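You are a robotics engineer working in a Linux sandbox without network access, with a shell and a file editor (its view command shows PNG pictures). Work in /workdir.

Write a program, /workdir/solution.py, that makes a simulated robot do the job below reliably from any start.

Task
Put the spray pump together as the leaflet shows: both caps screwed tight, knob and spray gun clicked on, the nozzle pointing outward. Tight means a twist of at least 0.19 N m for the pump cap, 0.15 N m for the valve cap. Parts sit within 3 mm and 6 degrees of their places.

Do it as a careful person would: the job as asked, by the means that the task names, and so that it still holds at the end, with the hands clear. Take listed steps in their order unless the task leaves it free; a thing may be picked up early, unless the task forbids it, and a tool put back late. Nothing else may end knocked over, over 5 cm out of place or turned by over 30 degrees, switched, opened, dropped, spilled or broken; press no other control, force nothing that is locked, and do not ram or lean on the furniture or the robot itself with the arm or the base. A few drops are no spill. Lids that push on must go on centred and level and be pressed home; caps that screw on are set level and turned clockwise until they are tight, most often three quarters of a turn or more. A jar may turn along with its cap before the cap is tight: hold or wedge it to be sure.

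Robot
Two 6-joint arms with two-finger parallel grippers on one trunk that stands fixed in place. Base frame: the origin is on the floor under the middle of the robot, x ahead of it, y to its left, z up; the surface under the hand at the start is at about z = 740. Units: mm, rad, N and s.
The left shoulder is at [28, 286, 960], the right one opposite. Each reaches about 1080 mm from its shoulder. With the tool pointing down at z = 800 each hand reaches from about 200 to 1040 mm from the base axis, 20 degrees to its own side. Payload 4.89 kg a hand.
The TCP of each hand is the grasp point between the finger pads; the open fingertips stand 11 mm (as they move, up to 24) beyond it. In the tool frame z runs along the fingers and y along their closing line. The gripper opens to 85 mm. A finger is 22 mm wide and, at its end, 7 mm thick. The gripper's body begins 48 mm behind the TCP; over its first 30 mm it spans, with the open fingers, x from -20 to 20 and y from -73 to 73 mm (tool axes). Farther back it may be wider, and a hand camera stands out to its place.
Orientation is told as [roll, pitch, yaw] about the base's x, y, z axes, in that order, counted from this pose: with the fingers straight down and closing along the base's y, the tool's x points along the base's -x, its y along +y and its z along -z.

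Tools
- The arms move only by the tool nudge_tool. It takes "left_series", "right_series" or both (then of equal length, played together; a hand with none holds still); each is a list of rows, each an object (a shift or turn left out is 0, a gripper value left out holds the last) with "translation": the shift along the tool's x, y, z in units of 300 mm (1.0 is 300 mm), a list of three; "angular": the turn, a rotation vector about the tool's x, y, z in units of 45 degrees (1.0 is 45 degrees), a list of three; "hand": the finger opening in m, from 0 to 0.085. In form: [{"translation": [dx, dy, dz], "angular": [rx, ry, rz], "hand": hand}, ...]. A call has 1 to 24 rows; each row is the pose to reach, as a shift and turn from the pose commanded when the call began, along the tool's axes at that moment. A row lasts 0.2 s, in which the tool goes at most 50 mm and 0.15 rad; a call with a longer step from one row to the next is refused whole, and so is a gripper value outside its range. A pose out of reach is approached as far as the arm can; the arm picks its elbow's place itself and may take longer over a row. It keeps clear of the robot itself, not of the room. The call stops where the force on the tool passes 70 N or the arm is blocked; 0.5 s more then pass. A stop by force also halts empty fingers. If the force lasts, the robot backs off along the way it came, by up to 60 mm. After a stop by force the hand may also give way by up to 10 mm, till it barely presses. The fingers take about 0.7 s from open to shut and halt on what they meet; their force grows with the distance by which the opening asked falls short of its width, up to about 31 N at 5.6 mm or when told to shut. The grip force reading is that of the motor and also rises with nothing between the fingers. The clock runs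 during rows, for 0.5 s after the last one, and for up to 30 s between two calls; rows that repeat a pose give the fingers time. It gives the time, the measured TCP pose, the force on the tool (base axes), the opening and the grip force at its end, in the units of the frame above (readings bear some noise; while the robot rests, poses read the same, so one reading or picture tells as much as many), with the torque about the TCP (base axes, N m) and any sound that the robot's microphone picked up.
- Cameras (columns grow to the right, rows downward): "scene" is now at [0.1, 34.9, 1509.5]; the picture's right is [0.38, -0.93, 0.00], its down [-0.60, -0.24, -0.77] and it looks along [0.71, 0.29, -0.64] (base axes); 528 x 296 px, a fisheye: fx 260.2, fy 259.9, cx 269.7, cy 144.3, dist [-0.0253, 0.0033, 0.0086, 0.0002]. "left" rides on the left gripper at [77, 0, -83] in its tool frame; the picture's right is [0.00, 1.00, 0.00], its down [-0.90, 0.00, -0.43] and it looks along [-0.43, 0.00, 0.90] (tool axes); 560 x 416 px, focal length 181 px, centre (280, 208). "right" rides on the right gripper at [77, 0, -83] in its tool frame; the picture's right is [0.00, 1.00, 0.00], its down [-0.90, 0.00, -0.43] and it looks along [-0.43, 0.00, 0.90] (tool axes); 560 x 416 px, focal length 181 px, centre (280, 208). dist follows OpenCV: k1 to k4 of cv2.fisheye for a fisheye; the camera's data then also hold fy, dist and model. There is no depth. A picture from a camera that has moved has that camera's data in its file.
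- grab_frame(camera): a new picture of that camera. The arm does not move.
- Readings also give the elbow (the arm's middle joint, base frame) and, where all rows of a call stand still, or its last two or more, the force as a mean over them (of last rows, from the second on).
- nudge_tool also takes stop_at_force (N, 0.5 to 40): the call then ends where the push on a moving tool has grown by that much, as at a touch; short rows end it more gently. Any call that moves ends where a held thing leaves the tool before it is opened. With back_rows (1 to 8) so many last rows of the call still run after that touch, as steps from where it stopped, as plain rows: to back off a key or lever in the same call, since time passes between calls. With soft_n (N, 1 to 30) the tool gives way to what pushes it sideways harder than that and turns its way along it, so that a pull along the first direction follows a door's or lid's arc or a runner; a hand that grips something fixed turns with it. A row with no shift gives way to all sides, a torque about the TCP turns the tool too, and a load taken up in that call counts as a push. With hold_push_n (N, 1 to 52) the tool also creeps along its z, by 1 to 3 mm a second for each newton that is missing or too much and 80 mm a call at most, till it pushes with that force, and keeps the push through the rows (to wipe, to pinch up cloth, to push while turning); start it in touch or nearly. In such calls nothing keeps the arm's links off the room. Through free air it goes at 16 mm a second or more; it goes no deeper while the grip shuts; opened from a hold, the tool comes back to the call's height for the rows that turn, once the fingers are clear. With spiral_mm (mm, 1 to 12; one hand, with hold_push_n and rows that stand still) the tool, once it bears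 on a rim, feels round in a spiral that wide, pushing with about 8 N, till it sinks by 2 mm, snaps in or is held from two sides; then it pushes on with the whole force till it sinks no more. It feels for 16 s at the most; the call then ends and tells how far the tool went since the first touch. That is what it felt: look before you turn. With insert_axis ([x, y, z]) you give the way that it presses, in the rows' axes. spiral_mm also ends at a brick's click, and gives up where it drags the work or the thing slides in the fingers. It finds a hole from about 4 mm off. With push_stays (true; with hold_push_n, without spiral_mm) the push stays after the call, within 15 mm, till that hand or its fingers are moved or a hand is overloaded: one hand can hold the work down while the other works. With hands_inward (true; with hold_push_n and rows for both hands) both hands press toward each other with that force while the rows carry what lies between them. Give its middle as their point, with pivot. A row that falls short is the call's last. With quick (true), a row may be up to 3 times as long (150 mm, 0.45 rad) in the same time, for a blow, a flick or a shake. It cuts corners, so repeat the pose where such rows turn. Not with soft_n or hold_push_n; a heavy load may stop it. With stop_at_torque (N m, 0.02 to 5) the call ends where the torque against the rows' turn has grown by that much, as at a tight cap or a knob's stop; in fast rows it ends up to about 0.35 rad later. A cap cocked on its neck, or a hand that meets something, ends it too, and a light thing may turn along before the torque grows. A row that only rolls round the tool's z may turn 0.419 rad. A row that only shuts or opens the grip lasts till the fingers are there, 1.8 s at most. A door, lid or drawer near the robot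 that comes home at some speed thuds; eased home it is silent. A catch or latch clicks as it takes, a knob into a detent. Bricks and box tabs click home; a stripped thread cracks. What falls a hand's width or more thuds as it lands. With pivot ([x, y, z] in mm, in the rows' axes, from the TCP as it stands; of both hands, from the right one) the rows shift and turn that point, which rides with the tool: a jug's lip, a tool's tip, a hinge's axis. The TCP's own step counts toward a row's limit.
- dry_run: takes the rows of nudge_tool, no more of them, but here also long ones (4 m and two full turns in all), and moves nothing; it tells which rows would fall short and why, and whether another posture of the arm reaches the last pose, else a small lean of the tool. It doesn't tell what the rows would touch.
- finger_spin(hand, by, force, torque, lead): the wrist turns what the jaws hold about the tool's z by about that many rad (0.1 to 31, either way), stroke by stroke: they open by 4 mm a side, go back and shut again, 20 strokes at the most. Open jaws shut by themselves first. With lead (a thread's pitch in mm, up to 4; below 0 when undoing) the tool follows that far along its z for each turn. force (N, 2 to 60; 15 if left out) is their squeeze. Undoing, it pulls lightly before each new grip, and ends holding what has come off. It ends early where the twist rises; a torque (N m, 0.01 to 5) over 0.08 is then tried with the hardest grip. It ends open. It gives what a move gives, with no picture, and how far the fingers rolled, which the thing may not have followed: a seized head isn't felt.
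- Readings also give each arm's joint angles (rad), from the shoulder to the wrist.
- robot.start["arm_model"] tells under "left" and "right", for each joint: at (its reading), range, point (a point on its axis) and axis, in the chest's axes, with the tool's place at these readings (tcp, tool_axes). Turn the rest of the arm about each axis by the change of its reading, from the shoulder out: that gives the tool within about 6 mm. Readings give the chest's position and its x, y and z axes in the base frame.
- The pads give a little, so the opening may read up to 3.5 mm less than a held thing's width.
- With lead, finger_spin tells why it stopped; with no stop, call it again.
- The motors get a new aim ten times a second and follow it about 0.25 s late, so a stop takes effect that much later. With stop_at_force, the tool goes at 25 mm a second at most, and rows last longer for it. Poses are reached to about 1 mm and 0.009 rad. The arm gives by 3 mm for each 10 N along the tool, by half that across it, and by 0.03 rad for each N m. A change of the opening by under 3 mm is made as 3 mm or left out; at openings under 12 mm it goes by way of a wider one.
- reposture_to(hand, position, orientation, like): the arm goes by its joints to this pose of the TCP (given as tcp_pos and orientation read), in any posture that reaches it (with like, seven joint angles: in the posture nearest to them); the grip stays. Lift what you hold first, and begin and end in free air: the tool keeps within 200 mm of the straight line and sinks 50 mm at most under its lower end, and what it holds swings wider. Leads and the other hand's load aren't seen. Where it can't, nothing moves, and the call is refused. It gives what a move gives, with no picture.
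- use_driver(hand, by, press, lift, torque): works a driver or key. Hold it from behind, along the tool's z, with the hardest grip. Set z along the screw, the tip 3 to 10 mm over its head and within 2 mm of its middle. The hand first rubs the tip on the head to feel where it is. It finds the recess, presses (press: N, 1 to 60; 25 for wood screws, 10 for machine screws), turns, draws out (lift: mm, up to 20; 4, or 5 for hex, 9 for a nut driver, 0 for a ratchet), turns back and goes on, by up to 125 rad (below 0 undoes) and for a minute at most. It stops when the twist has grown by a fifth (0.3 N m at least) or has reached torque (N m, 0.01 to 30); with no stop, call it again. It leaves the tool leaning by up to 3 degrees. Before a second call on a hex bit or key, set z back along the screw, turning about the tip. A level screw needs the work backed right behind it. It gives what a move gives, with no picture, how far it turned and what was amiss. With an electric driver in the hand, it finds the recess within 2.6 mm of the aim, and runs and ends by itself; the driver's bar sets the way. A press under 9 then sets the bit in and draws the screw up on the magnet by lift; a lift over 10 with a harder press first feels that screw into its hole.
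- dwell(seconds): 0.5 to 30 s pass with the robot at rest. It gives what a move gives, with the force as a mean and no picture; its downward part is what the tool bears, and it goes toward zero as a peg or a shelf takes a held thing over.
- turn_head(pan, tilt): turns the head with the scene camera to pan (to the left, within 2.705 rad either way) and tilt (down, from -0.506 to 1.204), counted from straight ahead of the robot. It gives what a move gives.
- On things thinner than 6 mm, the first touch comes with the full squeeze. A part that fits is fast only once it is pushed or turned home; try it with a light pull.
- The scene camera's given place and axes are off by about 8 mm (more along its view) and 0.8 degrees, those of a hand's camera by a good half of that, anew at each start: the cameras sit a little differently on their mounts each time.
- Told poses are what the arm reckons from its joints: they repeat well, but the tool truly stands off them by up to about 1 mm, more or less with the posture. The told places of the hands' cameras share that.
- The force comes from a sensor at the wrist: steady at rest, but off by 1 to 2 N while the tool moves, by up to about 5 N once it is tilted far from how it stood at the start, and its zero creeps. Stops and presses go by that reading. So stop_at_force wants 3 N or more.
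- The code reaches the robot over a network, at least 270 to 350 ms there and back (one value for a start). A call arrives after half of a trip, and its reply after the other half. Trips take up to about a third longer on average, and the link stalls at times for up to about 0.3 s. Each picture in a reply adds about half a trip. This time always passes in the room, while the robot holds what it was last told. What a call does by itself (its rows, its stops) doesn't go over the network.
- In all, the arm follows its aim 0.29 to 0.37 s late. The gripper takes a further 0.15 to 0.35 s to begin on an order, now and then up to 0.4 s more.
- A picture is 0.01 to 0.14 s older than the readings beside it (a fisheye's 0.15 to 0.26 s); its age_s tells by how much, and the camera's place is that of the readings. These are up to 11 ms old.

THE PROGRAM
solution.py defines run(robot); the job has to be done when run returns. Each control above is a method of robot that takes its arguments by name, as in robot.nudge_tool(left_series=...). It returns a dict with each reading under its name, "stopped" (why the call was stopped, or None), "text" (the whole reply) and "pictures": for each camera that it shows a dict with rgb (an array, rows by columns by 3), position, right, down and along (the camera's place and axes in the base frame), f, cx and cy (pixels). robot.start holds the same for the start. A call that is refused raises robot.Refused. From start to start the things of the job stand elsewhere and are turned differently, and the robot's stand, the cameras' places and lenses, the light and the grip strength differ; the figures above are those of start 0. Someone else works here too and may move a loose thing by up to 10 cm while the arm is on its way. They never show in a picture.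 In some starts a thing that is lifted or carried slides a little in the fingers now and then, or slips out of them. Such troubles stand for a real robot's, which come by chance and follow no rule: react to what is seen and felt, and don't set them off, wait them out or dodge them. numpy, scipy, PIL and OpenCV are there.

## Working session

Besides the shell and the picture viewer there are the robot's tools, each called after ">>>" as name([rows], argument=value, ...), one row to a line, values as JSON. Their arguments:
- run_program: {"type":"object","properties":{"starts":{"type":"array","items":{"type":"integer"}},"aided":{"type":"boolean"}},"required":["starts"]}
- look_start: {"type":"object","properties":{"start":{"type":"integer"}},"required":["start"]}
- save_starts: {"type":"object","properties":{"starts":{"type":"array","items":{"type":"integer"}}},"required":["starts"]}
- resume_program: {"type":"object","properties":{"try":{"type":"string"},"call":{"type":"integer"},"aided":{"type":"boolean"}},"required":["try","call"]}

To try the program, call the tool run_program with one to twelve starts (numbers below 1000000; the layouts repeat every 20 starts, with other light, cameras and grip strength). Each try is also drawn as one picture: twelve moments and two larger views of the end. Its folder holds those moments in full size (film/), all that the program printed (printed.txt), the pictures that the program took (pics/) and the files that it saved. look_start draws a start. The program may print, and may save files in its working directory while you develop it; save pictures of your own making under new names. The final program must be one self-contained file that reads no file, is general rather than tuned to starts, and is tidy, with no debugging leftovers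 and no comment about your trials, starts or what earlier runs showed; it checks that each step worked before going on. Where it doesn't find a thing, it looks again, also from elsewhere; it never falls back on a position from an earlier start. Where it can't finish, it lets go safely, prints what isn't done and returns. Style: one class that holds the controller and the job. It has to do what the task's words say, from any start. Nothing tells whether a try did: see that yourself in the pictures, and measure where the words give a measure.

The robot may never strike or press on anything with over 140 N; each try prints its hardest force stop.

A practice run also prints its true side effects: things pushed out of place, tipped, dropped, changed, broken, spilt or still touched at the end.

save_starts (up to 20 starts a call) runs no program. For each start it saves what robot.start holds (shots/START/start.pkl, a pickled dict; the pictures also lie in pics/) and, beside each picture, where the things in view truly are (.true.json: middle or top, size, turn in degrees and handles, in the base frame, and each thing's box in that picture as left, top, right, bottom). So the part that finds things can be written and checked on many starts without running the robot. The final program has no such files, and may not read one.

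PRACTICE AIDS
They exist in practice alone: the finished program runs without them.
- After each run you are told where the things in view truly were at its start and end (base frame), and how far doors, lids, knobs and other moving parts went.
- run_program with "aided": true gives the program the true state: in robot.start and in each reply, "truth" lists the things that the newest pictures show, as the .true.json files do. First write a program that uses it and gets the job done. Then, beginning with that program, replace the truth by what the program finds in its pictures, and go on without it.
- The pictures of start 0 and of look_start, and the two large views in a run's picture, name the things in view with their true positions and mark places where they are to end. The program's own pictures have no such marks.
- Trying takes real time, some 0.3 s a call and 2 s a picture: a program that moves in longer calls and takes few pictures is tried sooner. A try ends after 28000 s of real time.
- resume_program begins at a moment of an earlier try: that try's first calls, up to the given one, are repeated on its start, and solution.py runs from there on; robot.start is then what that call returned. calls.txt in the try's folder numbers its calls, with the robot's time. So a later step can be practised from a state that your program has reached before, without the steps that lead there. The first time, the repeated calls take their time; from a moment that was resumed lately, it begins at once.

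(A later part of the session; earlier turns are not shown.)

```bash
cd /workdir && cut -c1-200 runs/011_start6/log.txt | grep -v "tank d" | head -230
```

```text
[16 32s]  touch [ 0.7  0.  12.9] F [0.6, 0.5, 1.3]
[16 32s]  height 888.7
[17 34s] cal left [-0.  -0.8  0.7] yaw -0.35 [ 0.7 -0.4  1.9]
[33 67s]  touch [ 0.  -0.1 13.3] F [0.1, 0.3, 0.8]
[33 67s]  height 888.3
[34 69s] cal right [0.4 0.1 0.3] yaw 0.18 [ -1.9   2.1 -14.5]
[47 89s]  search piston 8 merit 0.62 0.60 0.57 [ 61.4 288.8   0. ] err [ 0.8 -0.9  0.9] tilt 0.0/0 3.1s
[47 89s]  search suction tube 8 merit 0.69 0.75 0.51 [  59.3 -198.     0.3] err [0.2 1.2 0.6] tilt 0.9/0 0.3s
[47 89s]  search knob 8 merit 0.87 0.91 0.73 [-116.6 -292.4    0.4] err [-0.3 -0.7  0.7] tilt 0.0/0 2.5s
[47 89s]  search spray gun 8 merit 0.73 0.78 0.63 [   1.1 -346.5   17.9] err [0.8 0.1 2.2] tilt 91.9/90 yaw 74.8/74.0 7.1s
[47 89s]  search valve cap 8 merit 0.89 0.90 0.79 [-143.   -94.7    0.2] err [-1.3 -0.1  0.5] tilt 0.0/0 2.1s
[47 89s]  search gasket 8 merit 0.84 0.85 0.72 [-166.9  205.7    0.1] err [-1.1  0.3  0.4] tilt 0.0/0 2.1s
[47 89s]  search barrel 8 merit 0.79 0.78 0.72 [-127.9   10.1    0.2] err [-0.5 -0.2  0.5] tilt 0.0/0 3.0s
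[47 89s]  search pump cap 8 merit 0.82 0.83 0.71 [-164.3  114.    -0.2] err [-1.3  0.6  0.2] tilt 0.0/0 2.4s
[47 89s]  search relief valve 8 merit 0.60 0.54 0.63 [ 117.1 -320.9   -0. ] err [ 0.5 -0.4  0.3] tilt 0.0/0 6.5s
[47 89s] INSTALL relief valve
[48 121s]  plan relief valve right top 0 yaw -0 [ 0. -0.  0.] room 25.0 open 32
[52 127s]  search relief valve 2 merit 0.69 0.56 0.84 [ 117.7 -320.3   -0. ] err [1.1 0.2 0.3] tilt 0.0/0 0.1s
[56 133s]  take relief valve right w 12.4 [ 0.3 -0.  43.5] err [1.1 0.1 0.3] tilt 0.3/0
[58 136s]  held  1.18 0.87 w 12.4 d [-0.1  0.1 -0.1] 0.1 err [1.3 0.1 0.6] tilt 0.3/0
[61 141s]  held  1.09 0.77 w 12.4 d [-0.   0.  -0.1] 0.1 err [1.7 0.9 0.2] tilt 0.2/0
[63 146s]  feel True foot [ -0.1  66.1 112.4] F [-0.4, -0.2, 0.7] [864.0, 894.0]
[67 151s]  inspect relief valve 112 [  0.9  65.9 111.6] err [ 0.7  0.6 -0.1] tilt 0.1/0 [864.0, 894.0] 0.72 0.58
[67 151s] INSTALL valve cap
[67 151s]  plan valve cap right top 0 yaw 30 [-0.  0.  0.] room 22.9 open 47.6
[71 157s]  search valve cap 2 merit 0.98 0.96 0.92 [-142.4  -93.2    0.2] err [ 0.1 -0.   0.5] tilt 0.0/0 0.1s
[75 165s]  take valve cap right w 27.9 [-0.1 -0.  32.6] err [ 0.3 -0.2  0.5] tilt 0.1/0
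[77 167s]  held  1.23 0.85 w 27.9 d [-0.3  0.1 -0.2] 0.1 err [0.8 0.8 0.5] tilt 0.2/0
[80 172s]  held  1.21 0.84 w 27.9 d [-0.1  0.  -0. ] 0.1 err [0.2 0.5 0.5] tilt 0.0/0
[84 180s]  feel True foot [  0.1  66.1 121.9] F [-0.1, 0.4, 1.0] [874.0, 902.0]
[88 186s]  inspect valve cap 121.5 [  0.2  66.4 121.2] err [ 0.7 -0.2 -0.5] tilt 0.1/0 [874.0, 902.0] 0.88 0.79
[94 197s]  press 6 {}  F [-0.4, 0.5, 2.9]
  !! 95 227.7 fingers rolled: 7.994
  !! 96 263.2 the twist at the wrist rose to the torque asked for
  !! 96 263.2 fingers rolled: 4.695
[101 272s]  touch [ 0.1  0.1 11.9] F [-0.1, -0.1, 0.9]
[101 272s]  height 897.9
[104 276s]  inspect valve cap 118 [ -1.2  66.4 118.9] err [0.3 0.4 1.2] tilt 0.4/0 [870.0, 898.0] 0.90 0.82
[104 276s] INSTALL gasket
[105 280s]  plan gasket left top 0 yaw 0 [ 0.  0. -0.] room 25.0 open 25.2
[109 286s]  search gasket 1 merit 0.42 NONE   0.8s
[109 286s]  REPLAN gasket 2
[114 293s]  search gasket 2 merit 0.98 0.95 0.96 [-111.6  196.2    0. ] err [-0.3 -1.   0.4] tilt 0.0/0 0.7s
[114 293s]  plan gasket left top 0 yaw -0 [-0. -0.  0.] room 25.0 open 25.2
[118 300s]  search gasket 2 merit 0.94 0.90 0.92 [-111.3  196.3    0.2] err [-0.  -0.9  0.5] tilt 0.0/0 0.1s
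[122 306s]  take gasket left w 9.6 [  0.1 -19.2  29.4] err [-0.  -0.6  0.5] tilt 0.1/1
[124 309s]  held  1.12 0.77 w 9.6 d [-0.6 -0.7 -0.1] 1.5 err [ 0.2 -0.8  0.5] tilt 1.6/1
[127 314s]  held SLID 1.01 0.74 w 9.6 d [-1.2 -0.3  1.3] 2.3 err [ 1.7 -1.7 -0.6] tilt 2.7/1
[129 316s]  held  1.05 0.71 w 9.6 d [ 0.  -0.  -0.1] 0.5 err [ 0.6 -2.3 -1.2] tilt 0.4/4
[132 322s]  feel False foot [  0.5  -0.2 128.4] F [1.2, 0.4, 2.1] [879.0, 895.0]
[136 327s]  inspect gasket 128 [  0.3  -0.3 126.8] err [ 1.  -1.2 -0.8] tilt 0.2/0 [880.0, 892.0] 0.70 0.87
[136 327s] INSTALL barrel
[136 327s]  plan barrel left top 0 yaw -30 [ 0.  0. -0.] room 25.0 open 56.8
[140 332s]  search barrel 2 merit 0.86 0.88 0.72 [-127.8   12.5    0.3] err [-0.2 -0.8  0.6] tilt 0.0/0 0.1s
[144 339s]  take barrel left w 36.3 [ -1.9   0.  124.1] err [-0.1 -0.8  0.6] tilt 0.2/0
[146 341s]  held  1.07 0.74 w 36.3 d [ 0.1 -0.4  0.2] 0.1 err [ 0.2 -1.1  0.7] tilt 0.4/1
[148 344s]  held  1.12 0.82 w 36.3 d [0.1 0.3 0.1] 0.2 err [-0.  -1.3  0.8] tilt 0.2/0
[153 357s]  feel True foot [ 0.2 -0.3 44.2] F [0.6, -0.4, -0.7] [796.0, 904.0]
[157 362s]  inspect barrel 44 [ 0.2  0.2 43.8] err [ 0.8 -0.8  0.1] tilt 0.1/0 [796.0, 904.0] 0.80 0.45
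[157 362s] INSTALL piston
[157 362s]  plan piston left top 0 yaw -0 [ 0. -0.  0.] room 25.0 open 32.2
[161 368s]  search piston 2 merit 0.81 0.76 0.82 [ 60.4 292.1  -0. ] err [ 0.2 -0.8  0.8] tilt 0.0/0 0.2s
[165 375s]  take piston left w 12.1 [ -0.4  -0.  134.1] err [ 0.2 -1.  -0.2] tilt 0.3/0
[167 377s]  held  0.95 0.63 w 12.1 d [0.4 0.2 0.1] 0.3 err [ 0.1 -0.8  0.6] tilt 0.1/0
[169 381s]  held  0.87 0.56 w 12.1 d [0.5 0.2 0.1] 0.3 err [-1.  -1.   0.2] tilt 0.4/0
[173 393s]  feel True foot [-0.9  0.2 47.8] F [0.0, 0.1, 1.1] [800.0, 935.0]
[177 398s]  inspect piston 47.7 [ 0.1  0.9 47.7] err [0.2 0.6 0.5] tilt 0.0/0 [800.0, 935.0] 0.71 0.39
   inspect:1273 < inspect:1433 < install:1329 < install:1441
PRINT piston: it does not sit in its place
[177 398s] INSTALL piston
[181 403s]  search piston 2 merit 0.66 0.72 0.70 [-0.1 -0.1 47.7] err [-0.  -0.3  0.6] tilt 0.0/0 0.2s
[183 405s]  inspect piston 47.7 [-0.5 -0.3 48. ] err [-0.1 -0.3  0.8] tilt 0.2/0 [800.0, 935.0] 0.82 0.54
[183 405s] INSTALL pump cap
[183 405s]  plan pump cap left top 0 yaw -15 [-0.  0.  0.] room 25.0 open 76.6
[187 411s]  search pump cap 2 merit 0.78 0.82 0.63 [-162.8  115.2   -0.2] err [ 0.4 -1.   0.1] tilt 0.0/0 0.1s
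[191 419s]  take pump cap left w 56.7 [ 0.1  0.  36.2] err [ 0.4 -0.1  0.1] tilt 0.0/0
[193 422s]  held SLID 1.02 0.72 w 56.7 d [-1.1 -0.4  1.2] 1.8 err [ 2.6 -1.  -1.3] tilt 1.8/0
[196 426s]  held  1.06 0.73 w 56.7 d [-0.  -0.  -0.1] 0.1 err [ 1.4 -2.5 -1.2] tilt 0.3/2
[200 437s]  feel True foot [  0.4  -0.3 121.6] F [1.0, 0.6, 0.8] [875.0, 915.0]
[204 442s]  inspect pump cap 122.5 [  0.6  -0.  121.4] err [ 0.2 -0.9 -0.2] tilt 0.8/0 [874.0, 914.0] 0.92 0.82
[210 454s]  press 6 {}  F [0.6, 3.5, 2.2]
  !! 211 483.8 fingers rolled: 7.994
  !! 212 519.1 the twist at the wrist rose to the torque asked for
  !! 212 519.1 fingers rolled: 4.346
[217 529s]  touch [-0.1  0.4 12.3] F [0.5, 0.6, 0.8]
[217 529s]  height 908.9
[222 535s]  inspect pump cap 116 [  0.8   0.5 115.2] err [ 0.5 -0.7 -0.5] tilt 0.8/0 [868.0, 908.0] 0.89 0.76
[222 535s] INSTALL knob
[223 539s]  plan knob right top 0 yaw 15 [ 0. -0.  0.] room 25.0 open 61.4
[227 544s]  search knob 2 merit 0.95 0.95 0.87 [-116.4 -288.9    0.4] err [0.4 0.3 0.7] tilt 0.0/0 0.1s
[231 552s]  take knob right w 41.5 [ 0.1 -0.  35.9] err [0.3 0.3 0.7] tilt 0.1/0
[233 554s]  held  1.18 0.82 w 41.5 d [-0.2  0.2 -0.1] 0.2 err [1.  0.4 1. ] tilt 0.2/0
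[235 558s]  held  1.19 0.82 w 41.5 d [0.  0.1 0.1] 0.2 err [1.3 0.4 1.4] tilt 0.4/0
[238 565s]  feel True foot [ -0.2  -0.3 170.6] F [0.2, 0.1, 1.2] [922.0, 956.0]
  !! 239 566.6 heard: snap
[240 568s]  press 22 {} [  0.4   0.3 169. ] F [0.1, 0.5, 6.2]
[244 574s]  inspect knob 169 [ -0.3   0.2 169.1] err [0.1 0.4 0.4] tilt 0.2/0 [921.0, 955.0] 0.71 0.95
[244 574s] INSTALL suction tube
[244 574s]  plan suction tube right top 0 yaw 15 [ 0.9 -0.1  0. ] room 25.0 open 32.8
[248 579s]  search suction tube 2 merit 0.89 0.90 0.80 [  58.3 -199.2   -0. ] err [0.9 0.5 0.3] tilt 0.6/0 0.3s
[252 586s]  take suction tube right w 12.4 [  0.6   0.  148.1] err [0.8 0.7 0.3] tilt 0.6/0
[254 588s]  held  0.97 0.75 w 12.4 d [ 0.7 -0.5 -0.2] 0.4 err [0.3 0.3 0.1] tilt 0.2/0
[256 591s]  held  1.03 0.80 w 12.4 d [ 0.  -0.1 -0. ] 0.2 err [0.7 0.1 0.5] tilt 0.3/1
[261 606s]  feel True foot [ -0.3 -65.8  14.1] F [0.2, 0.1, 1.1] [766.0, 902.0]
[265 611s]  inspect suction tube 13 [  0.1 -66.8  13.6] err [ 0.3 -0.  -0.1] tilt 0.1/0 [766.0, 902.0] 0.60 1.00
[265 611s] INSTALL spray gun
[265 611s]  plan spray gun right foot 90 yaw -16 [ 0.5  1.9 -0. ] room 25.0 open 49.6
[269 618s]  search spray gun 2 merit 0.84 0.85 0.82 [  -5.5 -345.7   18.5] err [0.5 0.1 2.2] tilt 91.7/90 yaw 74.5/74.0 0.1s
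[273 625s]  take spray gun right w 30.4 [14.2  0.  14.2] err [-0.5  0.   2.2] tilt 91.7/90 yaw 74.4/74.0
  !! 274 626.7 stopped in row 4 (right hand): the held thing left the tool; the commanded pose is now the measured one
   check_held:869 < move:818 < go:826 < install:1318 < install:1441
PRINT spray gun: it slipped out of the fingers
[274 627s] INSTALL spray gun
[279 633s]  search spray gun 2 merit 0.89 0.88 0.90 [ -20.2 -342.8   16.8] err [-0.8  0.2  0.8] tilt 91.4/90 yaw 71.9/72.0 3.7s
[279 633s]  plan spray gun right foot 90 yaw -18 [ 0.4  1.3 -0. ] room 25.0 open 49.6
[283 642s]  search spray gun 2 merit 0.84 0.85 0.81 [ -19.6 -342.2   17.8] err [-0.3  0.7  1.2] tilt 91.1/90 yaw 72.2/72.0 0.1s
[287 650s]  take spray gun right w 30.4 [14.6 -0.  14.9] err [-0.4 -0.4  1.2] tilt 91.1/90 yaw 72.3/72.0
[289 652s]  held  1.16 0.80 w 30.4 d [-0.1  0.  -0.4] 0.8 err [-0.3  0.   1.6] tilt 91.8/90 yaw 72.5/72.0
[289 652s]  handover [ -30.  -289.8   89.5] cost 0.9 0 [ 0.   0.  53.2] giver [45.4  0.  -0. ] 101 taker [-45.4  -0.    0. ] 27 0.4s
  !! 290 655.9 stopped in row 9 (right hand): the held thing left the tool; the commanded pose is now the measured one
  !! 290 655.9 heard: thud
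   check_held:869 < move:818 < go:826 < travel:929 < hand_over:1151 < install:1321 < install:1441
PRINT spray gun: it slipped out of the fingers
[290 656s] INSTALL spray gun
[294 661s]  search spray gun 2 merit 0.86 0.86 0.86 [  53.5 -234.2   16.5] err [-0.8  0.3  0.5] tilt 90.7/90 yaw 139.6/139.0 4.9s
[294 661s]  plan spray gun right foot -90 yaw 50 [ 0.5 -0.4  0. ] room 16.6 open 49.6
[298 672s]  search spray gun 2 merit 0.81 0.78 0.86 [  54.5 -234.8   16.8] err [ 0.1 -0.2  1.5] tilt 90.4/90 yaw 139.6/139.0 0.1s
[302 680s]  take spray gun right w 30.4 [-13.9  -0.   15.2] err [-0.8 -0.2  1.5] tilt 90.4/90 yaw 139.6/139.0
[304 682s]  held  1.16 0.83 w 30.4 d [-0.7  0.3  0.3] 0.1 err [0.6 0.4 0.6] tilt 90.3/90 yaw 139.6/139.0
[304 682s]  handover [ -29.7 -289.3   88.7] cost 0.7 0 [ 0.   0.  53.2] giver [44.9 -0.   0. ] -79 taker [-44.9  -0.    0. ] 27 0.2s
  !! 306 690.7 stopped in row 5 (right hand): the held thing left the tool; the commanded pose is now the measured one
  !! 306 690.7 heard: thud
   check_held:869 < move:818 < go:826 < travel:930 < hand_over:1151 < install:1321 < install:1441
PRINT spray gun: it slipped out of the fingers
[306 691s] INSTALL spray gun
[311 699s]  search spray gun 2 merit 0.86 0.86 0.86 [   2.  -139.4   16.5] err [-0.7  0.2  0. ] tilt 90.4/90 yaw -24.9/-26.0 4.5s
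[311 699s]  plan spray gun right foot -90 yaw 65 [ 0.4 -0.2  0. ] room 4.6 open 49.6
[315 711s]  search spray gun 2 merit 0.80 0.77 0.84 [   3.3 -140.    17.2] err [ 0.7 -0.5  1.9] tilt 90.3/90 yaw -25.2/-26.0 0.2s
[319 719s]  take spray gun right w 30.4 [-13.9   0.   14.6] err [ 0.4 -0.3  1.8] tilt 90.3/90 yaw -25.0/-25.0
[321 721s]  held  1.13 0.77 w 30.4 d [-0.7  0.1  0.8] 0.2 err [0.8 0.2 1. ] tilt 90.1/90 yaw -25.1/-25.0
[321 721s]  handover [ -29.8 -289.5   88.8] cost 0.7 0 [ 0.   0.  53.2] giver [44.9  0.  -0. ] -79 taker [-44.9  -0.    0. ] 27 0.3s
[326 732s]  held  1.15 0.79 w 30.4 d [0.1 0.1 0.3] 0.5 err [-0.1 -1.5  0.7] tilt 44.1/44 yaw 170.2/170.0
[333 748s]  take spray gun left w 30.4 [-0.2  0.  52.9] err [-0.   0.5 -0.7] tilt 44.2/44 yaw 169.5/170.0
[339 763s]  held  1.02 0.67 w 30.4 d [-0.4 -0.6 -0.4] 0.1 err [ 0.1 -0.3  0.4] tilt 0.1/0 yaw -88.1/-88.0
[341 769s]  feel False foot [  1.  -66.2 120.1] F [0.8, 0.1, -1.1] [872.0, 933.0]
  !! 342 770.8 heard: snap
[343 772s]  press 22 {} [  1.2 -66.9 116.3] F [0.4, -2.4, 2.0]
[347 778s]  inspect spray gun 122 [ -0.7 -65.6 122. ] err [-0.3  0.1  5.8] tilt 0.0/0 yaw -89.0/-89.0 [868.0, 929.0] 0.64 0.70
   inspect:1273 < inspect:1433 < install:1329 < install:1441
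PRINT spray gun: it does not sit in its place
[347 778s] INSTALL spray gun
[352 787s]  search spray gun 2 merit 0.70 0.73 0.54 [ -0.6 -65.7 122.9] err [ 0.2 -0.   6.7] tilt 0.0/0 yaw -87.3/-89.0 0.1s
[352 787s]  plan spray gun right top 0 yaw -60 [ 0. -0.  0.] room 9.6 open 50.5
[356 793s]  search spray gun 2 merit 0.76 0.75 0.70 [ -0.9 -63.7 122.8] err [-0.3  2.   6.6] tilt 0.0/0 yaw -88.0/-89.0 0.2s
[360 801s]  take spray gun right w 30.7 [ 0.3 -0.  53.1] err [-0.6  1.8  6.6] tilt 0.0/0 yaw -88.0/-89.0
[362 803s]  held SLID 0.94 0.73 w 30.7 d [-6.6  0.5  9.7] 9.2 err [-1.3  2.2  6.1] tilt 9.0/9 yaw -83.9/-83.0
[366 808s]  held SLID 1.09 0.91 w 30.7 d [-20.2   0.3  -3.1] 23.0 err [ 1.7 -0.9  4.2] tilt 23.1/19 yaw -89.9/-90.0
[368 811s]  held SLID 1.07 0.82 w 30.7 d [-9.4 -0.1 -1.8] 11.6 err [ 0.4  0.9 -5.8] tilt 11.6/21 yaw -89.5/-90.0
[370 814s]  held  1.05 0.71 w 30.7 d [0.4 0.1 0.3] 0.2 err [-0.7  3.5 -7.2] tilt 0.4/14 yaw -88.9/-90.0
[374 822s]  feel True foot [ -1.  -66.3 143.5] F [-1.6, -1.2, -0.7] [896.0, 970.0]
  !! 375 828.5 stopped in row 4 (right hand): it sank and bears again, or is held from two sides; the commanded pose is now the measured one
  !! 375 828.5 the right tool went since the first touch: [-3.7, -1.8, -6.3]
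[376 830s]  press 9 {'spiral_mm': 3} [ -3.4 -66.7 137.7] F [0.8, 0.1, -2.1]
[377 831s]  feel True foot [ -3.7 -66.7 137.5] F [0.7, -0.1, -1.2] [889.0, 963.0]
  !! 378 848.6 the right tool went since the first touch: [-1.2, -1.6, -2.7]
[379 850s]  press 9 {'spiral_mm': 3} [ -4.8 -67.2 134.6] F [2.4, -2.0, 1.8]
[380 851s]  feel True foot [ -5.5 -66.5 134.9] F [1.3, -0.9, -0.5] [887.0, 960.0]
  !! 381 868.9 the right tool went since the first touch: [0.0, -1.6, -0.3]
[382 870s]  press 9 {'spiral_mm': 3} [ -5.5 -64.6 135.7] F [2.7, 2.3, 2.1]
[384 872s]  held SLID 1.03 0.77 w 30.7 d [-11.   -0.4 -17.8] 22.6 err [ 1.1 -1.4 -1.6] tilt 18.3/20 yaw -83.9/-84.0
[386 875s]  held  1.08 0.76 w 30.7 d [ 0.3  0.3 -0.1] 0.4 err [ 1.2 -0.8 -1.7] tilt 0.5/2 yaw -89.0/-89.0
[390 883s]  feel True foot [ -0.8 -66.6 131.3] F [0.9, 0.0, -1.7] [884.0, 948.0]
  !! 391 900.9 the right tool went since the first touch: [0.2, -0.2, -1.1]
[392 902s]  press 9 {'spiral_mm': 4} [ -0.  -66.3 130.5] F [0.5, 2.5, 1.4]
[394 904s]  held  1.11 0.78 w 30.7 d [0.3 0.2 0. ] 0.3 err [ 1.7 -0.8 -1.5] tilt 0.1/3 yaw -89.8/-90.0
[398 913s]  feel True foot [  0.  -66.8 133.5] F [0.6, 0.6, -2.0] [886.0, 950.0]
  !! 399 930.2 the right tool went since the first touch: [-1.8, 5.9, -4.8]
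[400 932s]  press 9 {'spiral_mm': 5} [ -1.5 -60.3 128.8] F [3.6, 0.7, 1.8]
[401 933s]  feel True foot [ -2.1 -60.3 128.9] F [2.1, 0.6, -1.5] [881.0, 945.0]
  !! 402 939.1 stopped in row 4 (right hand): it sank and bears again, or is held from two sides; the commanded pose is now the measured one
  !! 402 939.1 the right tool went since the first touch: [1.4, -4.1, -13.4]
[403 940s]  press 9 {'spiral_mm': 5} [ -1.7 -61.2 116.2] F [0.4, -0.1, -2.1]
[404 942s]  feel False foot [ -1.1 -61.6 119.8] F [0.6, -0.2, -2.8] [873.0, 934.0]
[406 945s]  press 22 {} [ -1.2 -61.9 115.4] F [0.7, -1.3, -0.8]
[408 948s]  press 32 {} [ -1.  -62.  115.2] F [1.3, 0.0, -2.7]
[410 952s]  press 42 {} [ -1.1 -61.8 115. ] F [1.1, 0.1, -2.5]
   click_on:1247 < install:1324 < install:1441
PRINT spray gun: it did not click
  !! 413 958.5 stopped in row 5 (right hand): the force on the tool passed its limit at 70 N (the readings are from after the stop); the commanded pose is now the measured one
PRINT putting it down: the right hand did not get where it was sent
[413 958s] INSTALL spray gun
   survey:753 < recall:1070 < pick:1028 < install:1315 < install:1441
PRINT spray gun: it was not found
  !! 468 1046.6 stopped in row 5 (right hand): the force on the tool passed its limit at 97 N (the readings are from after the stop); the commanded pose is now the measured one
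PRINT putting it down: the right hand did not get where it was sent
PRINT Not done: spray gun
[470 1050s] END
```

```bash
cd /workdir && cut -c1-200 runs/011_start2/log.txt | head -32; cut -c1-200 runs/011_start5/log.txt | head -42; cut -c1-200 runs/011_start1/log.txt | grep -A12 "INSTALL barrel" | head -14
```

```text
[16 30s]  touch [ 0.   0.2 12. ] F [-0.9, 0.5, 2.0]
[16 30s]  height 887.9
[17 32s] cal left [-1.3 -0.4 -0.1] yaw -0.01 [ 5.6 -1.6 -4.3]
[33 65s]  touch [ 0.4  0.  13. ] F [0.0, 0.4, 1.0]
[33 65s]  height 888.7
[34 67s] cal right [ 0.3 -0.   0.7] yaw 0.30 [1.7 5.4 4.9]
[47 86s]  search piston 8 merit 0.74 0.71 0.71 [ 59.7 289.2  -0. ] err [-1.5 -0.5  1.1] tilt 0.0/0 0.6s
[47 86s]  search suction tube 8 merit 0.69 0.76 0.49 [  57.1 -202.1   -0. ] err [-1.2 -0.9  0.7] tilt 0.8/0 0.2s
[47 86s]  search knob 8 merit 0.86 0.91 0.68 [  33.  -259.8    0.2] err [-0.4 -0.7  0.9] tilt 0.0/0 2.8s
[47 86s]  search spray gun 8 merit 0.74 0.82 0.60 [  73.9 -338.3   15.7] err [ 0.5 -0.2  1.1] tilt 90.1/90 yaw 45.6/45.0 7.2s
[47 86s]  search valve cap 8 merit 0.89 0.92 0.73 [-136.2 -137.1   -0.2] err [-1.2 -0.8  0.4] tilt 0.0/0 2.3s
[47 86s]  search gasket 8 merit 0.95 0.93 0.91 [-125.6  207.    -0.2] err [-1.4 -0.6  0.5] tilt 0.0/0 2.5s
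[47 86s]  search barrel 8 merit 0.78 0.80 0.64 [-128.4  -18.7   -0.1] err [-1.  -0.4  0.5] tilt 0.0/0 3.0s
[47 86s]  search pump cap 8 merit 0.79 0.80 0.69 [-155.1   88.    -0. ] err [-1.2 -0.8  0.6] tilt 0.0/0 2.5s
[47 86s]  search relief valve 8 merit 0.67 0.67 0.66 [-160.    82.5    5.5] err [-205.6  399.7    5.6] tilt 16.7/0 8.3s
[47 86s] INSTALL relief valve
   plan_grasp:997 < plan_grasp:1408 < pick:1031 < install:1315 < install:1441
PRINT relief valve: there is no room to grasp it
[47 86s] INSTALL relief valve
   plan_grasp:997 < plan_grasp:1408 < pick:1031 < install:1315 < install:1441
PRINT relief valve: there is no room to grasp it
[47 86s] INSTALL relief valve
   plan_grasp:997 < plan_grasp:1408 < pick:1031 < install:1315 < install:1441
PRINT relief valve: there is no room to grasp it
[47 86s] INSTALL relief valve
   plan_grasp:997 < plan_grasp:1408 < pick:1031 < install:1315 < install:1441
PRINT relief valve: there is no room to grasp it
[47 86s] INSTALL relief valve
   plan_grasp:997 < plan_grasp:1408 < pick:1031 < install:1315 < install:1441
PRINT relief valve: there is no room to grasp it
[47 86s] INSTALL relief valve
   plan_grasp:997 < plan_grasp:1408 < pick:1031 < install:1315 < install:1441
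[16 32s]  touch [ 0.  -0.2 11.7] F [-0.2, 0.6, 0.7]
[16 32s]  height 888.3
[17 34s] cal left [0.5 0.6 0.3] yaw 0.01 [-5.1 -0.9  3.1]
[33 68s]  touch [ 0.  -0.3 12.7] F [0.1, -0.4, 1.3]
[33 68s]  height 888.1
[34 70s] cal right [-0.7 -0.   0.1] yaw 0.28 [ 2.   7.5 -0.7]
[47 89s]  search piston 8 merit 0.57 0.56 0.48 [ 61.1 290.5   0.2] err [-1.1  0.8  0.8] tilt 0.0/0 3.1s
[47 89s]  search suction tube 8 merit 0.74 0.76 0.61 [  59.6 -198.6    0.1] err [-0.4  1.   0.2] tilt 0.6/0 0.2s
[47 89s]  search knob 8 merit 0.88 0.94 0.68 [ -30.2 -318.8    0.4] err [-0.4 -1.   0.4] tilt 0.0/0 2.8s
[47 89s]  search spray gun 8 merit 0.78 0.82 0.70 [  48.  -297.4   16.4] err [-1.   0.5  0.6] tilt 90.5/90 yaw 99.1/99.0 7.8s
[47 89s]  search valve cap 8 merit 0.87 0.93 0.69 [-150.6 -236.8   -0. ] err [-1.2 -0.6  0. ] tilt 0.0/0 2.3s
[47 89s]  search gasket 8 merit 0.87 0.89 0.75 [ 25.3 230.5   0.2] err [-1.6  0.6  0.3] tilt 0.0/0 2.9s
[47 89s]  search barrel 8 merit 0.76 0.87 0.46 [126.4 347.2  -0. ] err [-2.   0.8  0. ] tilt 0.0/0 3.0s
[47 89s]  search pump cap 8 merit 0.63 0.78 0.34 [-154.     4.4   39.8] err [-1.8 -0.4 -0.1] tilt 180.0/0 2.7s
[47 89s]  search relief valve 8 merit 0.57 0.56 0.51 [  -9.3 -210.9    0.1] err [-1.1  0.1  0.2] tilt 0.0/0 7.3s
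[47 89s] INSTALL relief valve
[48 123s]  plan relief valve right top 0 yaw -30 [-0.  0.  0.] room 13.6 open 32
[50 125s]  search relief valve 1 merit 0.54 0.36 0.80 [  -8.6 -211.1   -0. ] err [-0.3 -0.1  0.1] tilt 0.0/0 2.9s
[50 125s]  REPLAN relief valve 1
[50 125s]  plan relief valve right top 0 yaw -30 [ 0.  0. -0.] room 13.4 open 32
[52 130s]  search relief valve 1 merit 0.60 0.54 0.70 [  81.4 -277.9    3.1] err [ 84.5 -61.1   1. ] tilt 31.1/0 4.0s
[52 130s]  REPLAN relief valve 1
[52 130s]  plan relief valve right top -25 yaw 95 [  3.6 -21.2   0. ] room 1.9 open 32
[54 141s]  search relief valve 1 merit 0.76 0.68 0.90 [  -6.5 -222.4   28.4] err [-0.7 -5.4 -0.1] tilt 154.1/0 4.4s
[54 141s]  REPLAN relief valve 1
[54 141s]  plan relief valve right foot -30 yaw -41 [  4.9 -13.6   0. ] room 15.9 open 32
[56 151s]  search relief valve 1 merit 0.57 0.43 0.76 [  -9.4 -211.7    0. ] err [-1.1 -0.7  0.1] tilt 0.0/0 3.1s
[56 151s]  REPLAN relief valve 1
[56 151s]  plan relief valve right top 0 yaw -30 [ 0.  0. -0.] room 14.3 open 32
[58 156s]  search relief valve 1 merit 0.58 0.58 0.58 [  72.4 -283.5    3.3] err [ 81.5 -64.2   1.1] tilt 31.8/0 4.1s
[58 156s]  REPLAN relief valve 1
   plan_grasp:997 < plan_grasp:1408 < pick:1031 < install:1315 < install:1441
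PRINT relief valve: there is no room to grasp it
[58 156s] INSTALL relief valve
   plan_grasp:997 < plan_grasp:1408 < pick:1031 < install:1315 < install:1441
PRINT relief valve: there is no room to grasp it
[58 156s] INSTALL relief valve
   plan_grasp:997 < plan_grasp:1408 < pick:1031 < install:1315 < install:1441
PRINT relief valve: there is no room to grasp it
[58 156s] INSTALL relief valve
   plan_grasp:997 < plan_grasp:1408 < pick:1031 < install:1315 < install:1441
PRINT relief valve: there is no room to grasp it
[147 386s] INSTALL barrel
[147 386s]  plan barrel right top 0 yaw 15 [ 0. -0.  0.] room 25.0 open 56.8
[151 393s]  search barrel 2 merit 0.69 0.92 0.18 [-326.9 -361.1  -12. ] err [-154.9 -679.2  -12. ] tilt 0.0/0 0.1s
[157 404s]  plan barrel right top 0 yaw -15 [ 0. -0.  0.] room 25.0 open 56.8
[162 411s]  search barrel 2 merit 0.67 0.87 0.22 [-327.1 -360.4  -12. ] err [-155.  -678.4  -12. ] tilt 0.0/0 0.1s
[168 421s]  plan barrel right top 0 yaw 45 [-0.  0.  0.] room 25.0 open 56.8
[173 428s]  search barrel 2 merit 0.74 0.96 0.23 [-326.3 -360.3  -12. ] err [-154.3 -678.4  -12. ] tilt 0.0/0 0.1s
[179 439s]  plan barrel right top 0 yaw -45 [-0.  0.  0.] room 25.0 open 56.8
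[184 447s]  search barrel 2 merit 0.65 0.83 0.24 [-327.2 -358.5  -12. ] err [-155.2 -676.6  -12. ] tilt 0.0/0 0.1s
[190 458s]  plan barrel right top 0 yaw 75 [-0.  0.  0.] room 25.0 open 56.8
[195 467s]  search barrel 2 merit 0.67 0.89 0.18 [-327.4 -358.4  -12. ] err [-155.4 -676.5  -12. ] tilt 0.0/0 0.1s
[201 477s]  plan barrel right top 0 yaw -75 [-0.  0.  0.] room 25.0 open 56.8
[204 484s]  search barrel 1 merit 0.55 0.71 0.17 [-325.1 -358.6  -12. ] err [-153.1 -676.7  -12. ] tilt 0.0/0 2.5s
--
```

```bash
cd /workdir && ls && wc -l src/*.py && cat build.py && cat src/00_head.py src/05_class.py src/10_geom.py
```

```text
body.py
build.py
c1.py
cal9.pkl
cal_left.npy
cal_right.npy
dev.py
ds.py
f1.py
f2.py
f3.py
f4.py
f5.py
geo0.py
lib0.py
lib1.py
lib2.py
mont.py
o1.txt
o2.txt
off.py
pics
runs
shots
slips.py
solution.py
src
start0
t1.py
t2.py
t3.py
t4.py
tr.py
v1.py
v2.py
v3.py
   90 src/00_head.py
   26 src/05_class.py
  135 src/10_geom.py
  167 src/20_vision.py
  103 src/30_tank.py
  236 src/40_parts.py
  184 src/50_motion.py
  235 src/60_grasp.py
  189 src/70_job.py
 1365 total
import glob,sys
def source():
    fs=sorted(glob.glob('/workdir/src/[0-9]*.py'))
    return ''.join(open(f).read() for f in fs)
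if __name__=='__main__':
    s=source()
    if len(sys.argv)>1: s+='\n\n'+''.join(open(f).read() for f in sys.argv[1:])
    open('/workdir/solution.py','w').write(s)
"""Assembles the spray pump in the leaflet's order. Lengths are in mm, forces in N, angles in degrees."""
from itertools import product
from types import SimpleNamespace as Record

import cv2
import numpy as np
from scipy.spatial.transform import Rotation

X, Y, Z = np.eye(3)
FINGERS_DOWN = np.diag([-1.0, 1.0, -1.0])
HANDS = ("left", "right")
SIDE = {"left": 1, "right": -1}
OTHER = {"left": "right", "right": "left"}

# Outlines of round things: (radius, height, colour up to the next corner), from the foot outward and up.
OUTLINES = {
    "relief valve": [(0, 0, "brass"), (6.1, 0, "brass"), (6.1, 14.5, "grey"), (6.1, 28, "grey"), (3.2, 29.8, "brass"),
                     (0, 30, "")],
    "valve cap": [(0, 24, "red"), (10.6, 24, "red"), (10.6, 0, "red"), (13.1, 0, "red"), (13.8, 28, "red"),
                  (0, 28, "")],
    "gasket": [(17.7, 0, "red"), (19.4, 0, "red"), (19.8, 8.3, "red"), (24, 8.3, "red"), (24, 12, "red"),
               (17.7, 12, "red"), (17.7, 0, "")],
    "barrel": [(0, 0, "grey"), (17, 0, "grey"), (17, 96.8, "grey"), (23.9, 96.8, "grey"), (23.9, 100.6, "grey"),
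               (18.4, 100.6, "grey"), (18.4, 108, "grey"), (14.2, 108, "grey"), (14.2, 4, "grey"), (0, 4, "")],
    "piston": [(0, 0, "white"), (13.7, 0, "white"), (13.7, 6.2, "grey"), (13.7, 9.5, "white"), (13.7, 13, "white"),
               (6.2, 13, "white"), (6.2, 135, "white"), (0, 135, "")],
    "pump cap": [(6.5, 36.5, "grey"), (25, 36.5, "grey"), (25, 0, "grey"), (28.2, 0, "grey"), (28.2, 40, "grey"),
                 (6.5, 40, "grey"), (6.5, 36.5, "")],
    "knob": [(0, 14, "any"), (6.2, 14, "any"), (6.2, 0, "yellow"), (11, 0, "yellow"), (11, 19, "yellow"),
             (20.7, 19, "yellow"), (20.7, 29, "yellow"), (15.7, 34, "yellow"), (0, 34, "")],
    "suction tube": [(0, 0, "blue"), (4.1, 0, "blue"), (4.1, 14, "white"), (4, 110, "white"), (5, 110, "white"),
                     (5, 119.3, "white"), (10.7, 119.3, "white"), (10.7, 122.6, "white"), (6.3, 122.6, "white"),
                     (6.3, 136, "white"), (0, 136, "")],
    "spray gun": [(0, 30, "grey"), (11.2, 30, "grey"), (11.2, 0, "grey"), (14.8, 0, "grey"), (14.8, 33.5, "yellow"),
                  (15.3, 33.5, "yellow"), (15.3, 53, "yellow"), (12.5, 56, "yellow"), (6.3, 56, "red"),
                  (6.3, 61, "red"), (0, 61, "")],
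    "nozzle": [(4.9, 14.8, "yellow"), (4.9, 40, "brass"), (6.2, 40, "brass"), (6.2, 49.5, "brass"), (0, 52, "")],
    "pump neck": [(24, 112, "white"), (24, 136, "white"), (20.45, 136, "any"), (20.45, 108, "")],
    "valve neck": [(10, 112, "white"), (10, 130, "white"), (7.05, 130, "any"), (7.05, 112, "")],
    "gun neck": [(10.9, 112, "white"), (10.9, 131.8, "white"), (5.8, 131.5, "any"), (5.8, 108, "")],
    "piston holder": [(15, 0, "grey"), (18.5, 0, "grey"), (18.5, 13.5, "grey"), (15, 13.5, "grey"), (15, 0, "")],
    "tube holder": [(5.9, 0, "grey"), (8.8, 0, "grey"), (8.8, 60, "grey"), (5.9, 60, "grey"), (5.9, 0, "")],
    "barrel holder": [(18.5, 0, "grey"), (22, 0, "grey"), (22, 14, "grey"), (18.5, 14, "grey"), (18.5, 0, "")],
    "valve holder": [(7.5, 0, "grey"), (11, 0, "grey"), (11, 7, "grey"), (7.5, 7, "grey"), (7.5, 0, "")],
}
NOZZLE_HEIGHT = 45

# The tank's frame: origin on the board under the pump neck, y toward the valve neck, z up.
NECKS = {"pump neck": (0, 0), "valve neck": (0, 66), "gun neck": (0, -66)}
HOLDERS = {"piston holder": (60, 290), "tube holder": (60, -200), "barrel holder": (60, 200),
           "valve holder": (-60, -190)}
TANK_HALF = np.array([52.0, 96.0])
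TANK_HEIGHT = 112
NECK_HEIGHT = 136
BOARD = np.array([[-180.0, -390.0], [140.0, 390.0]])
BOARD_THICKNESS = 12
TABLE_HEIGHT = 740
SEARCH_AREA = np.array([[-290.0, -560.0], [210.0, 560.0]])
CLEAR_HEIGHT = 152

# The parts in the leaflet's order.
#   mouth, touch, seat: height of the foot over the board as it enters, as it comes to rest, and when it is home
#   top, foot: grips from either end as (width, height of the fingertips on the part, offset from its axis)
#   lying: its tilt when it lies on its side; area: how large it looks, in mm^2; torque: N m to tighten it with
PARTS = {
    "relief valve": Record(neck="valve neck", mouth=130, touch=112, seat=112, top=(12, 19, 0), foot=(12, 15, 0),
                           length=30, lying=90, area=280, colours=("grey", "brass")),
    "valve cap": Record(neck="valve neck", mouth=142, touch=121.5, seat=118, top=(27.6, 9, 0), foot=(27, 13, 0),
                        length=28, lying=90, area=850, colours=("red",), torque=0.25, pitch=2),
    "gasket": Record(neck="pump neck", mouth=136, touch=131, seat=128, top=(9.2, 5, 19.2), foot=(6, 8, 16.8),
                     length=12, lying=90, area=1000, colours=("red",)),
    "barrel": Record(neck="pump neck", mouth=140, touch=44, seat=44, top=(36.8, 101.3, 0), foot=(34, 55, 0),
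                     length=108, lying=86, area=4000, colours=("grey",)),
    "piston": Record(neck="pump neck", mouth=152, touch=47.7, seat=47.7, top=(12.2, 110, 0), foot=(12.2, 62, 0),
                     length=135, lying=93, area=1600, colours=("white",), holder="piston holder"),
    "pump cap": Record(neck="pump neck", mouth=183, touch=122.5, seat=116, top=(56.6, 16, 0), foot=(56.6, 18, 0),
                       length=40, lying=90, area=3200, colours=("grey",), torque=0.33, pitch=3),
    "knob": Record(neck="pump neck", mouth=183, touch=170, seat=169, top=(41.4, 14, 0), foot=(22, 16, 0),
                   length=34, lying=64, area=1400, colours=("yellow",), clicks=True),
    "suction tube": Record(neck="gun neck", mouth=132, touch=13, seat=13, top=(12.8, 123.4, 0), foot=(8, 85, 0),
                           length=136, lying=87, area=1200, colours=("white",), holder="tube holder"),
    "spray gun": Record(neck="gun neck", mouth=149, touch=123, seat=122, top=(30.5, 30, 0), foot=(29.6, 25, 0),
                        length=61, lying=90, area=1100, colours=("yellow",), clicks=True),
}
SEARCH_ORDER = ("piston", "suction tube", "knob", "spray gun", "valve cap", "gasket", "barrel", "pump cap",
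                "relief valve")

# Where the left hand looks from, in the tank's frame, round by round; the right hand mirrors it.
SURVEY_SPOTS = ([(-30, 130), (60, 310), (115, 50)], [(-90, 40), (-70, 320), (40, 440), (125, 190)],
                [(10, 30), (-110, 190), (130, 370), (130, 0)])

EDGE_WEIGHT = 0.6
FOUND, SURE = 0.42, 0.62
ATTEMPTS = 6


class PumpAssembly:
    """Sees with the two hand cameras, plans clear grasps and fits the parts one by one."""

    def __init__(self, robot):
        self.robot = robot
        self.readings = dict(robot.start)
        self.tool = {hand: self.read_tool(hand) for hand in HANDS}
        self.lens = {hand: np.linalg.inv(self.tool[hand]) @ self.told_camera(robot.start["pictures"][hand])
                     for hand in HANDS}
        self.mount = {hand: np.eye(4) for hand in HANDS}
        self.white = {}
        self.tank = None
        self.loose = {}
        self.doubtful = set()
        self.fitted = {}
        self.held = None
        self.clicked = False

    # ---------------------------------------------------------------- geometry

    # ---------------------------------------------------------------- geometry

    @staticmethod
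    def frame(position=(0, 0, 0), rotation=np.eye(3)):
        pose = np.eye(4)
        pose[:3, :3], pose[:3, 3] = rotation, position
        return pose

    @staticmethod
    def turn(axis, degrees):
        return Rotation.from_rotvec(np.radians(degrees) * np.asarray(axis, float)).as_matrix()

    @staticmethod
    def place(pose, points):
        return np.asarray(points, float) @ pose[:3, :3].T + pose[:3, 3]

    @staticmethod
    def local(pose, points):
        return (np.asarray(points, float) - pose[:3, 3]) @ pose[:3, :3]

    @staticmethod
    def unit(vectors):
        return vectors / (np.linalg.norm(vectors, axis=-1, keepdims=True) + 1e-12)

    @staticmethod
    def angle(a, b):
        """Degrees between two unit vectors."""
        return float(np.degrees(np.arccos(np.clip(a @ b, -1, 1))))

    def shifted(self, pose, shift):
        return self.frame(shift) @ pose

    def swung(self, pose, rotation, pivot):
        return self.frame(pivot - rotation @ pivot, rotation) @ pose

    def upright_tool(self, position, yaw=0):
        return self.frame(position, self.turn(Z, yaw) @ FINGERS_DOWN)

    def solids(self, name, pose):
        """A thing as a list of solids of revolution: (corners, materials, pose)."""
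        outline = OUTLINES[name]
        found = [(np.array([c[:2] for c in outline], float), [c[2] for c in outline], pose)]
        if name == "spray gun":
            found += self.solids("nozzle", pose @ self.frame(NOZZLE_HEIGHT * Z, self.turn(Y, 90)))
        return found

    def fixtures(self, places, tank):
        return [s for name, xy in places.items() for s in self.solids(name, tank @ self.frame((*xy, 0)))]

    def skin(self, solids, spacing):
        """Points on the surface of solids; with a wide spacing, on their rims alone."""
        points = []
        for corners, _, pose in solids:
            for a, b in zip(corners[:-1], corners[1:]):
                for r, z in np.linspace(a, b, int(np.hypot(*(b - a)) / spacing) + 1, endpoint=False):
                    around = np.linspace(0, 2 * np.pi, max(int(6.3 * r / min(spacing, 6)), 8), endpoint=False)
                    points.append(self.place(pose, np.c_[r * np.cos(around), r * np.sin(around), z + 0 * around]))
        return np.vstack(points)

    def cast(self, solids, origins, rays, near=0.7):
        """Distance along each ray to the first surface, and that surface's material."""
        best = np.full(len(rays), np.inf)
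        material = np.full(len(rays), "", dtype="U6")
        for corners, materials, pose in solids:
            p, d = np.broadcast_to(self.local(pose, origins), rays.shape), rays @ pose[:3, :3]
            middle = (corners[:, 1].min() + corners[:, 1].max()) / 2 * Z
            ball = np.hypot(corners[:, 0], corners[:, 1] - middle[2]).max()
            close = np.flatnonzero(((p - middle) ** 2).sum(1) - ((p - middle) * d).sum(1) ** 2 < ball ** 2)
            if not len(close):
                continue
            p, d = p[close], d[close]
            (r0, z0), (r1, z1) = corners[:-1].T[:, :, None], corners[1:].T[:, :, None]
            flat = np.abs(z1 - z0) < 0.6
            slope = (r1 - r0) / np.where(flat, 1, z1 - z0)
            radius = r0 + slope * (p[:, 2] - z0)
            a = d[:, 0] ** 2 + d[:, 1] ** 2 - (slope * d[:, 2]) ** 2 + 1e-12
            b = p[:, 0] * d[:, 0] + p[:, 1] * d[:, 1] - slope * radius * d[:, 2]
            square = b * b - a * (p[:, 0] ** 2 + p[:, 1] ** 2 - radius ** 2)
            root = np.sqrt(np.maximum(square, 0))
            t = ((z0 + z1) / 2 - p[:, 2]) / (d[:, 2] + 1e-12)
            r = np.hypot(p[:, 0] + t * d[:, 0], p[:, 1] + t * d[:, 1])
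            hits = np.where(flat & (t > near) & ((r - r0) * (r - r1) <= 0), t, np.inf)
            for t in ((root - b) / a, (-root - b) / a):
                z = p[:, 2] + t * d[:, 2]
                hit = ~flat & (square > 0) & (t > near) & ((z - z0) * (z - z1) <= 0)
                hits = np.where(hit, np.minimum(hits, t), hits)
            nearer = hits.min(0) < best[close]
            best[close[nearer]] = hits.min(0)[nearer]
            material[close[nearer]] = np.array(materials)[hits.argmin(0)[nearer]]
        return best, material

    def cast_boxes(self, pose, boxes, origin, rays):
        p, d = self.local(pose, origin), rays @ pose[:3, :3] + 1e-12
        t = (np.asarray(boxes, float)[:, :, None, :] - p) / d
        enter, leave = t.min(1).max(2), t.max(1).min(2)
        return np.where((enter < leave) & (enter > 0), enter, np.inf).min(0)

    @staticmethod
    def fingertip(opening):
        """How far the fingertips stand beyond the TCP."""
        return float(np.interp(opening, [0, 13, 28, 48, 57, 70, 85], [23.8, 24.1, 23.5, 20.9, 19.5, 16.2, 11]))

    def hand_boxes(self, opening):
        """The hand as boxes in the tool frame; the first eight are its fingers."""
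        y, tip = opening / 2, self.fingertip(opening)
        elbow = 66 + 0.12 * opening
        finger = [((-11, y, tip - 38), (11, y + 7.5, tip)),
                  ((-8, y, tip - 38), (8, y + 14, tip - 5)),
                  ((-15, max(y - 3, 0), tip - 55), (15, y + 33, tip - 37)),
                  ((-19, max(y - 20, 0), -50), (19, (y + 39 + elbow) / 2, tip - 54))]
        mirrored = [((lo[0], -hi[1], lo[2]), (hi[0], -lo[1], hi[2])) for lo, hi in finger]
        body = [((-20, -elbow, -100), (20, elbow, -48)),
                ((-38, -17, -290), (38, 17, -96)), ((-17, -38, -290), (17, 38, -96)),
                ((-29, -29, -290), (29, 29, -96)),
                ((-57, -20, -124), (-20, 20, -80)), ((38, -16, -124), (102, 16, -79))]
        return np.array(finger + mirrored + body, float)

    def box_skin(self, pose, boxes, spacing):
        points = []
        for low, high in np.asarray(boxes, float):
            lines = [np.linspace(a, b, int((b - a) / spacing) + 2) for a, b in zip(low, high)]
            grid = np.stack(np.meshgrid(*lines), -1).reshape(-1, 3)
            points.append(grid[((grid == low) | (grid == high)).any(1)])
        return self.place(pose, np.vstack(points))

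    @staticmethod
    def tank_boxes(margin=0):
        return [((-x - margin, -y - margin, 0), (x + margin, y + margin, z + margin))
                for x, y, z in ((52, 60, 104), (46, 84, 106), (26, 95, 104), (38, 78, 112))]

    @staticmethod
    def block_boxes():
        """The wooden blocks that hold the tank."""
        return [((-69, -57, 0), (69, 57, 21)), ((-22, -113, 0), (22, 113, 21))]
```

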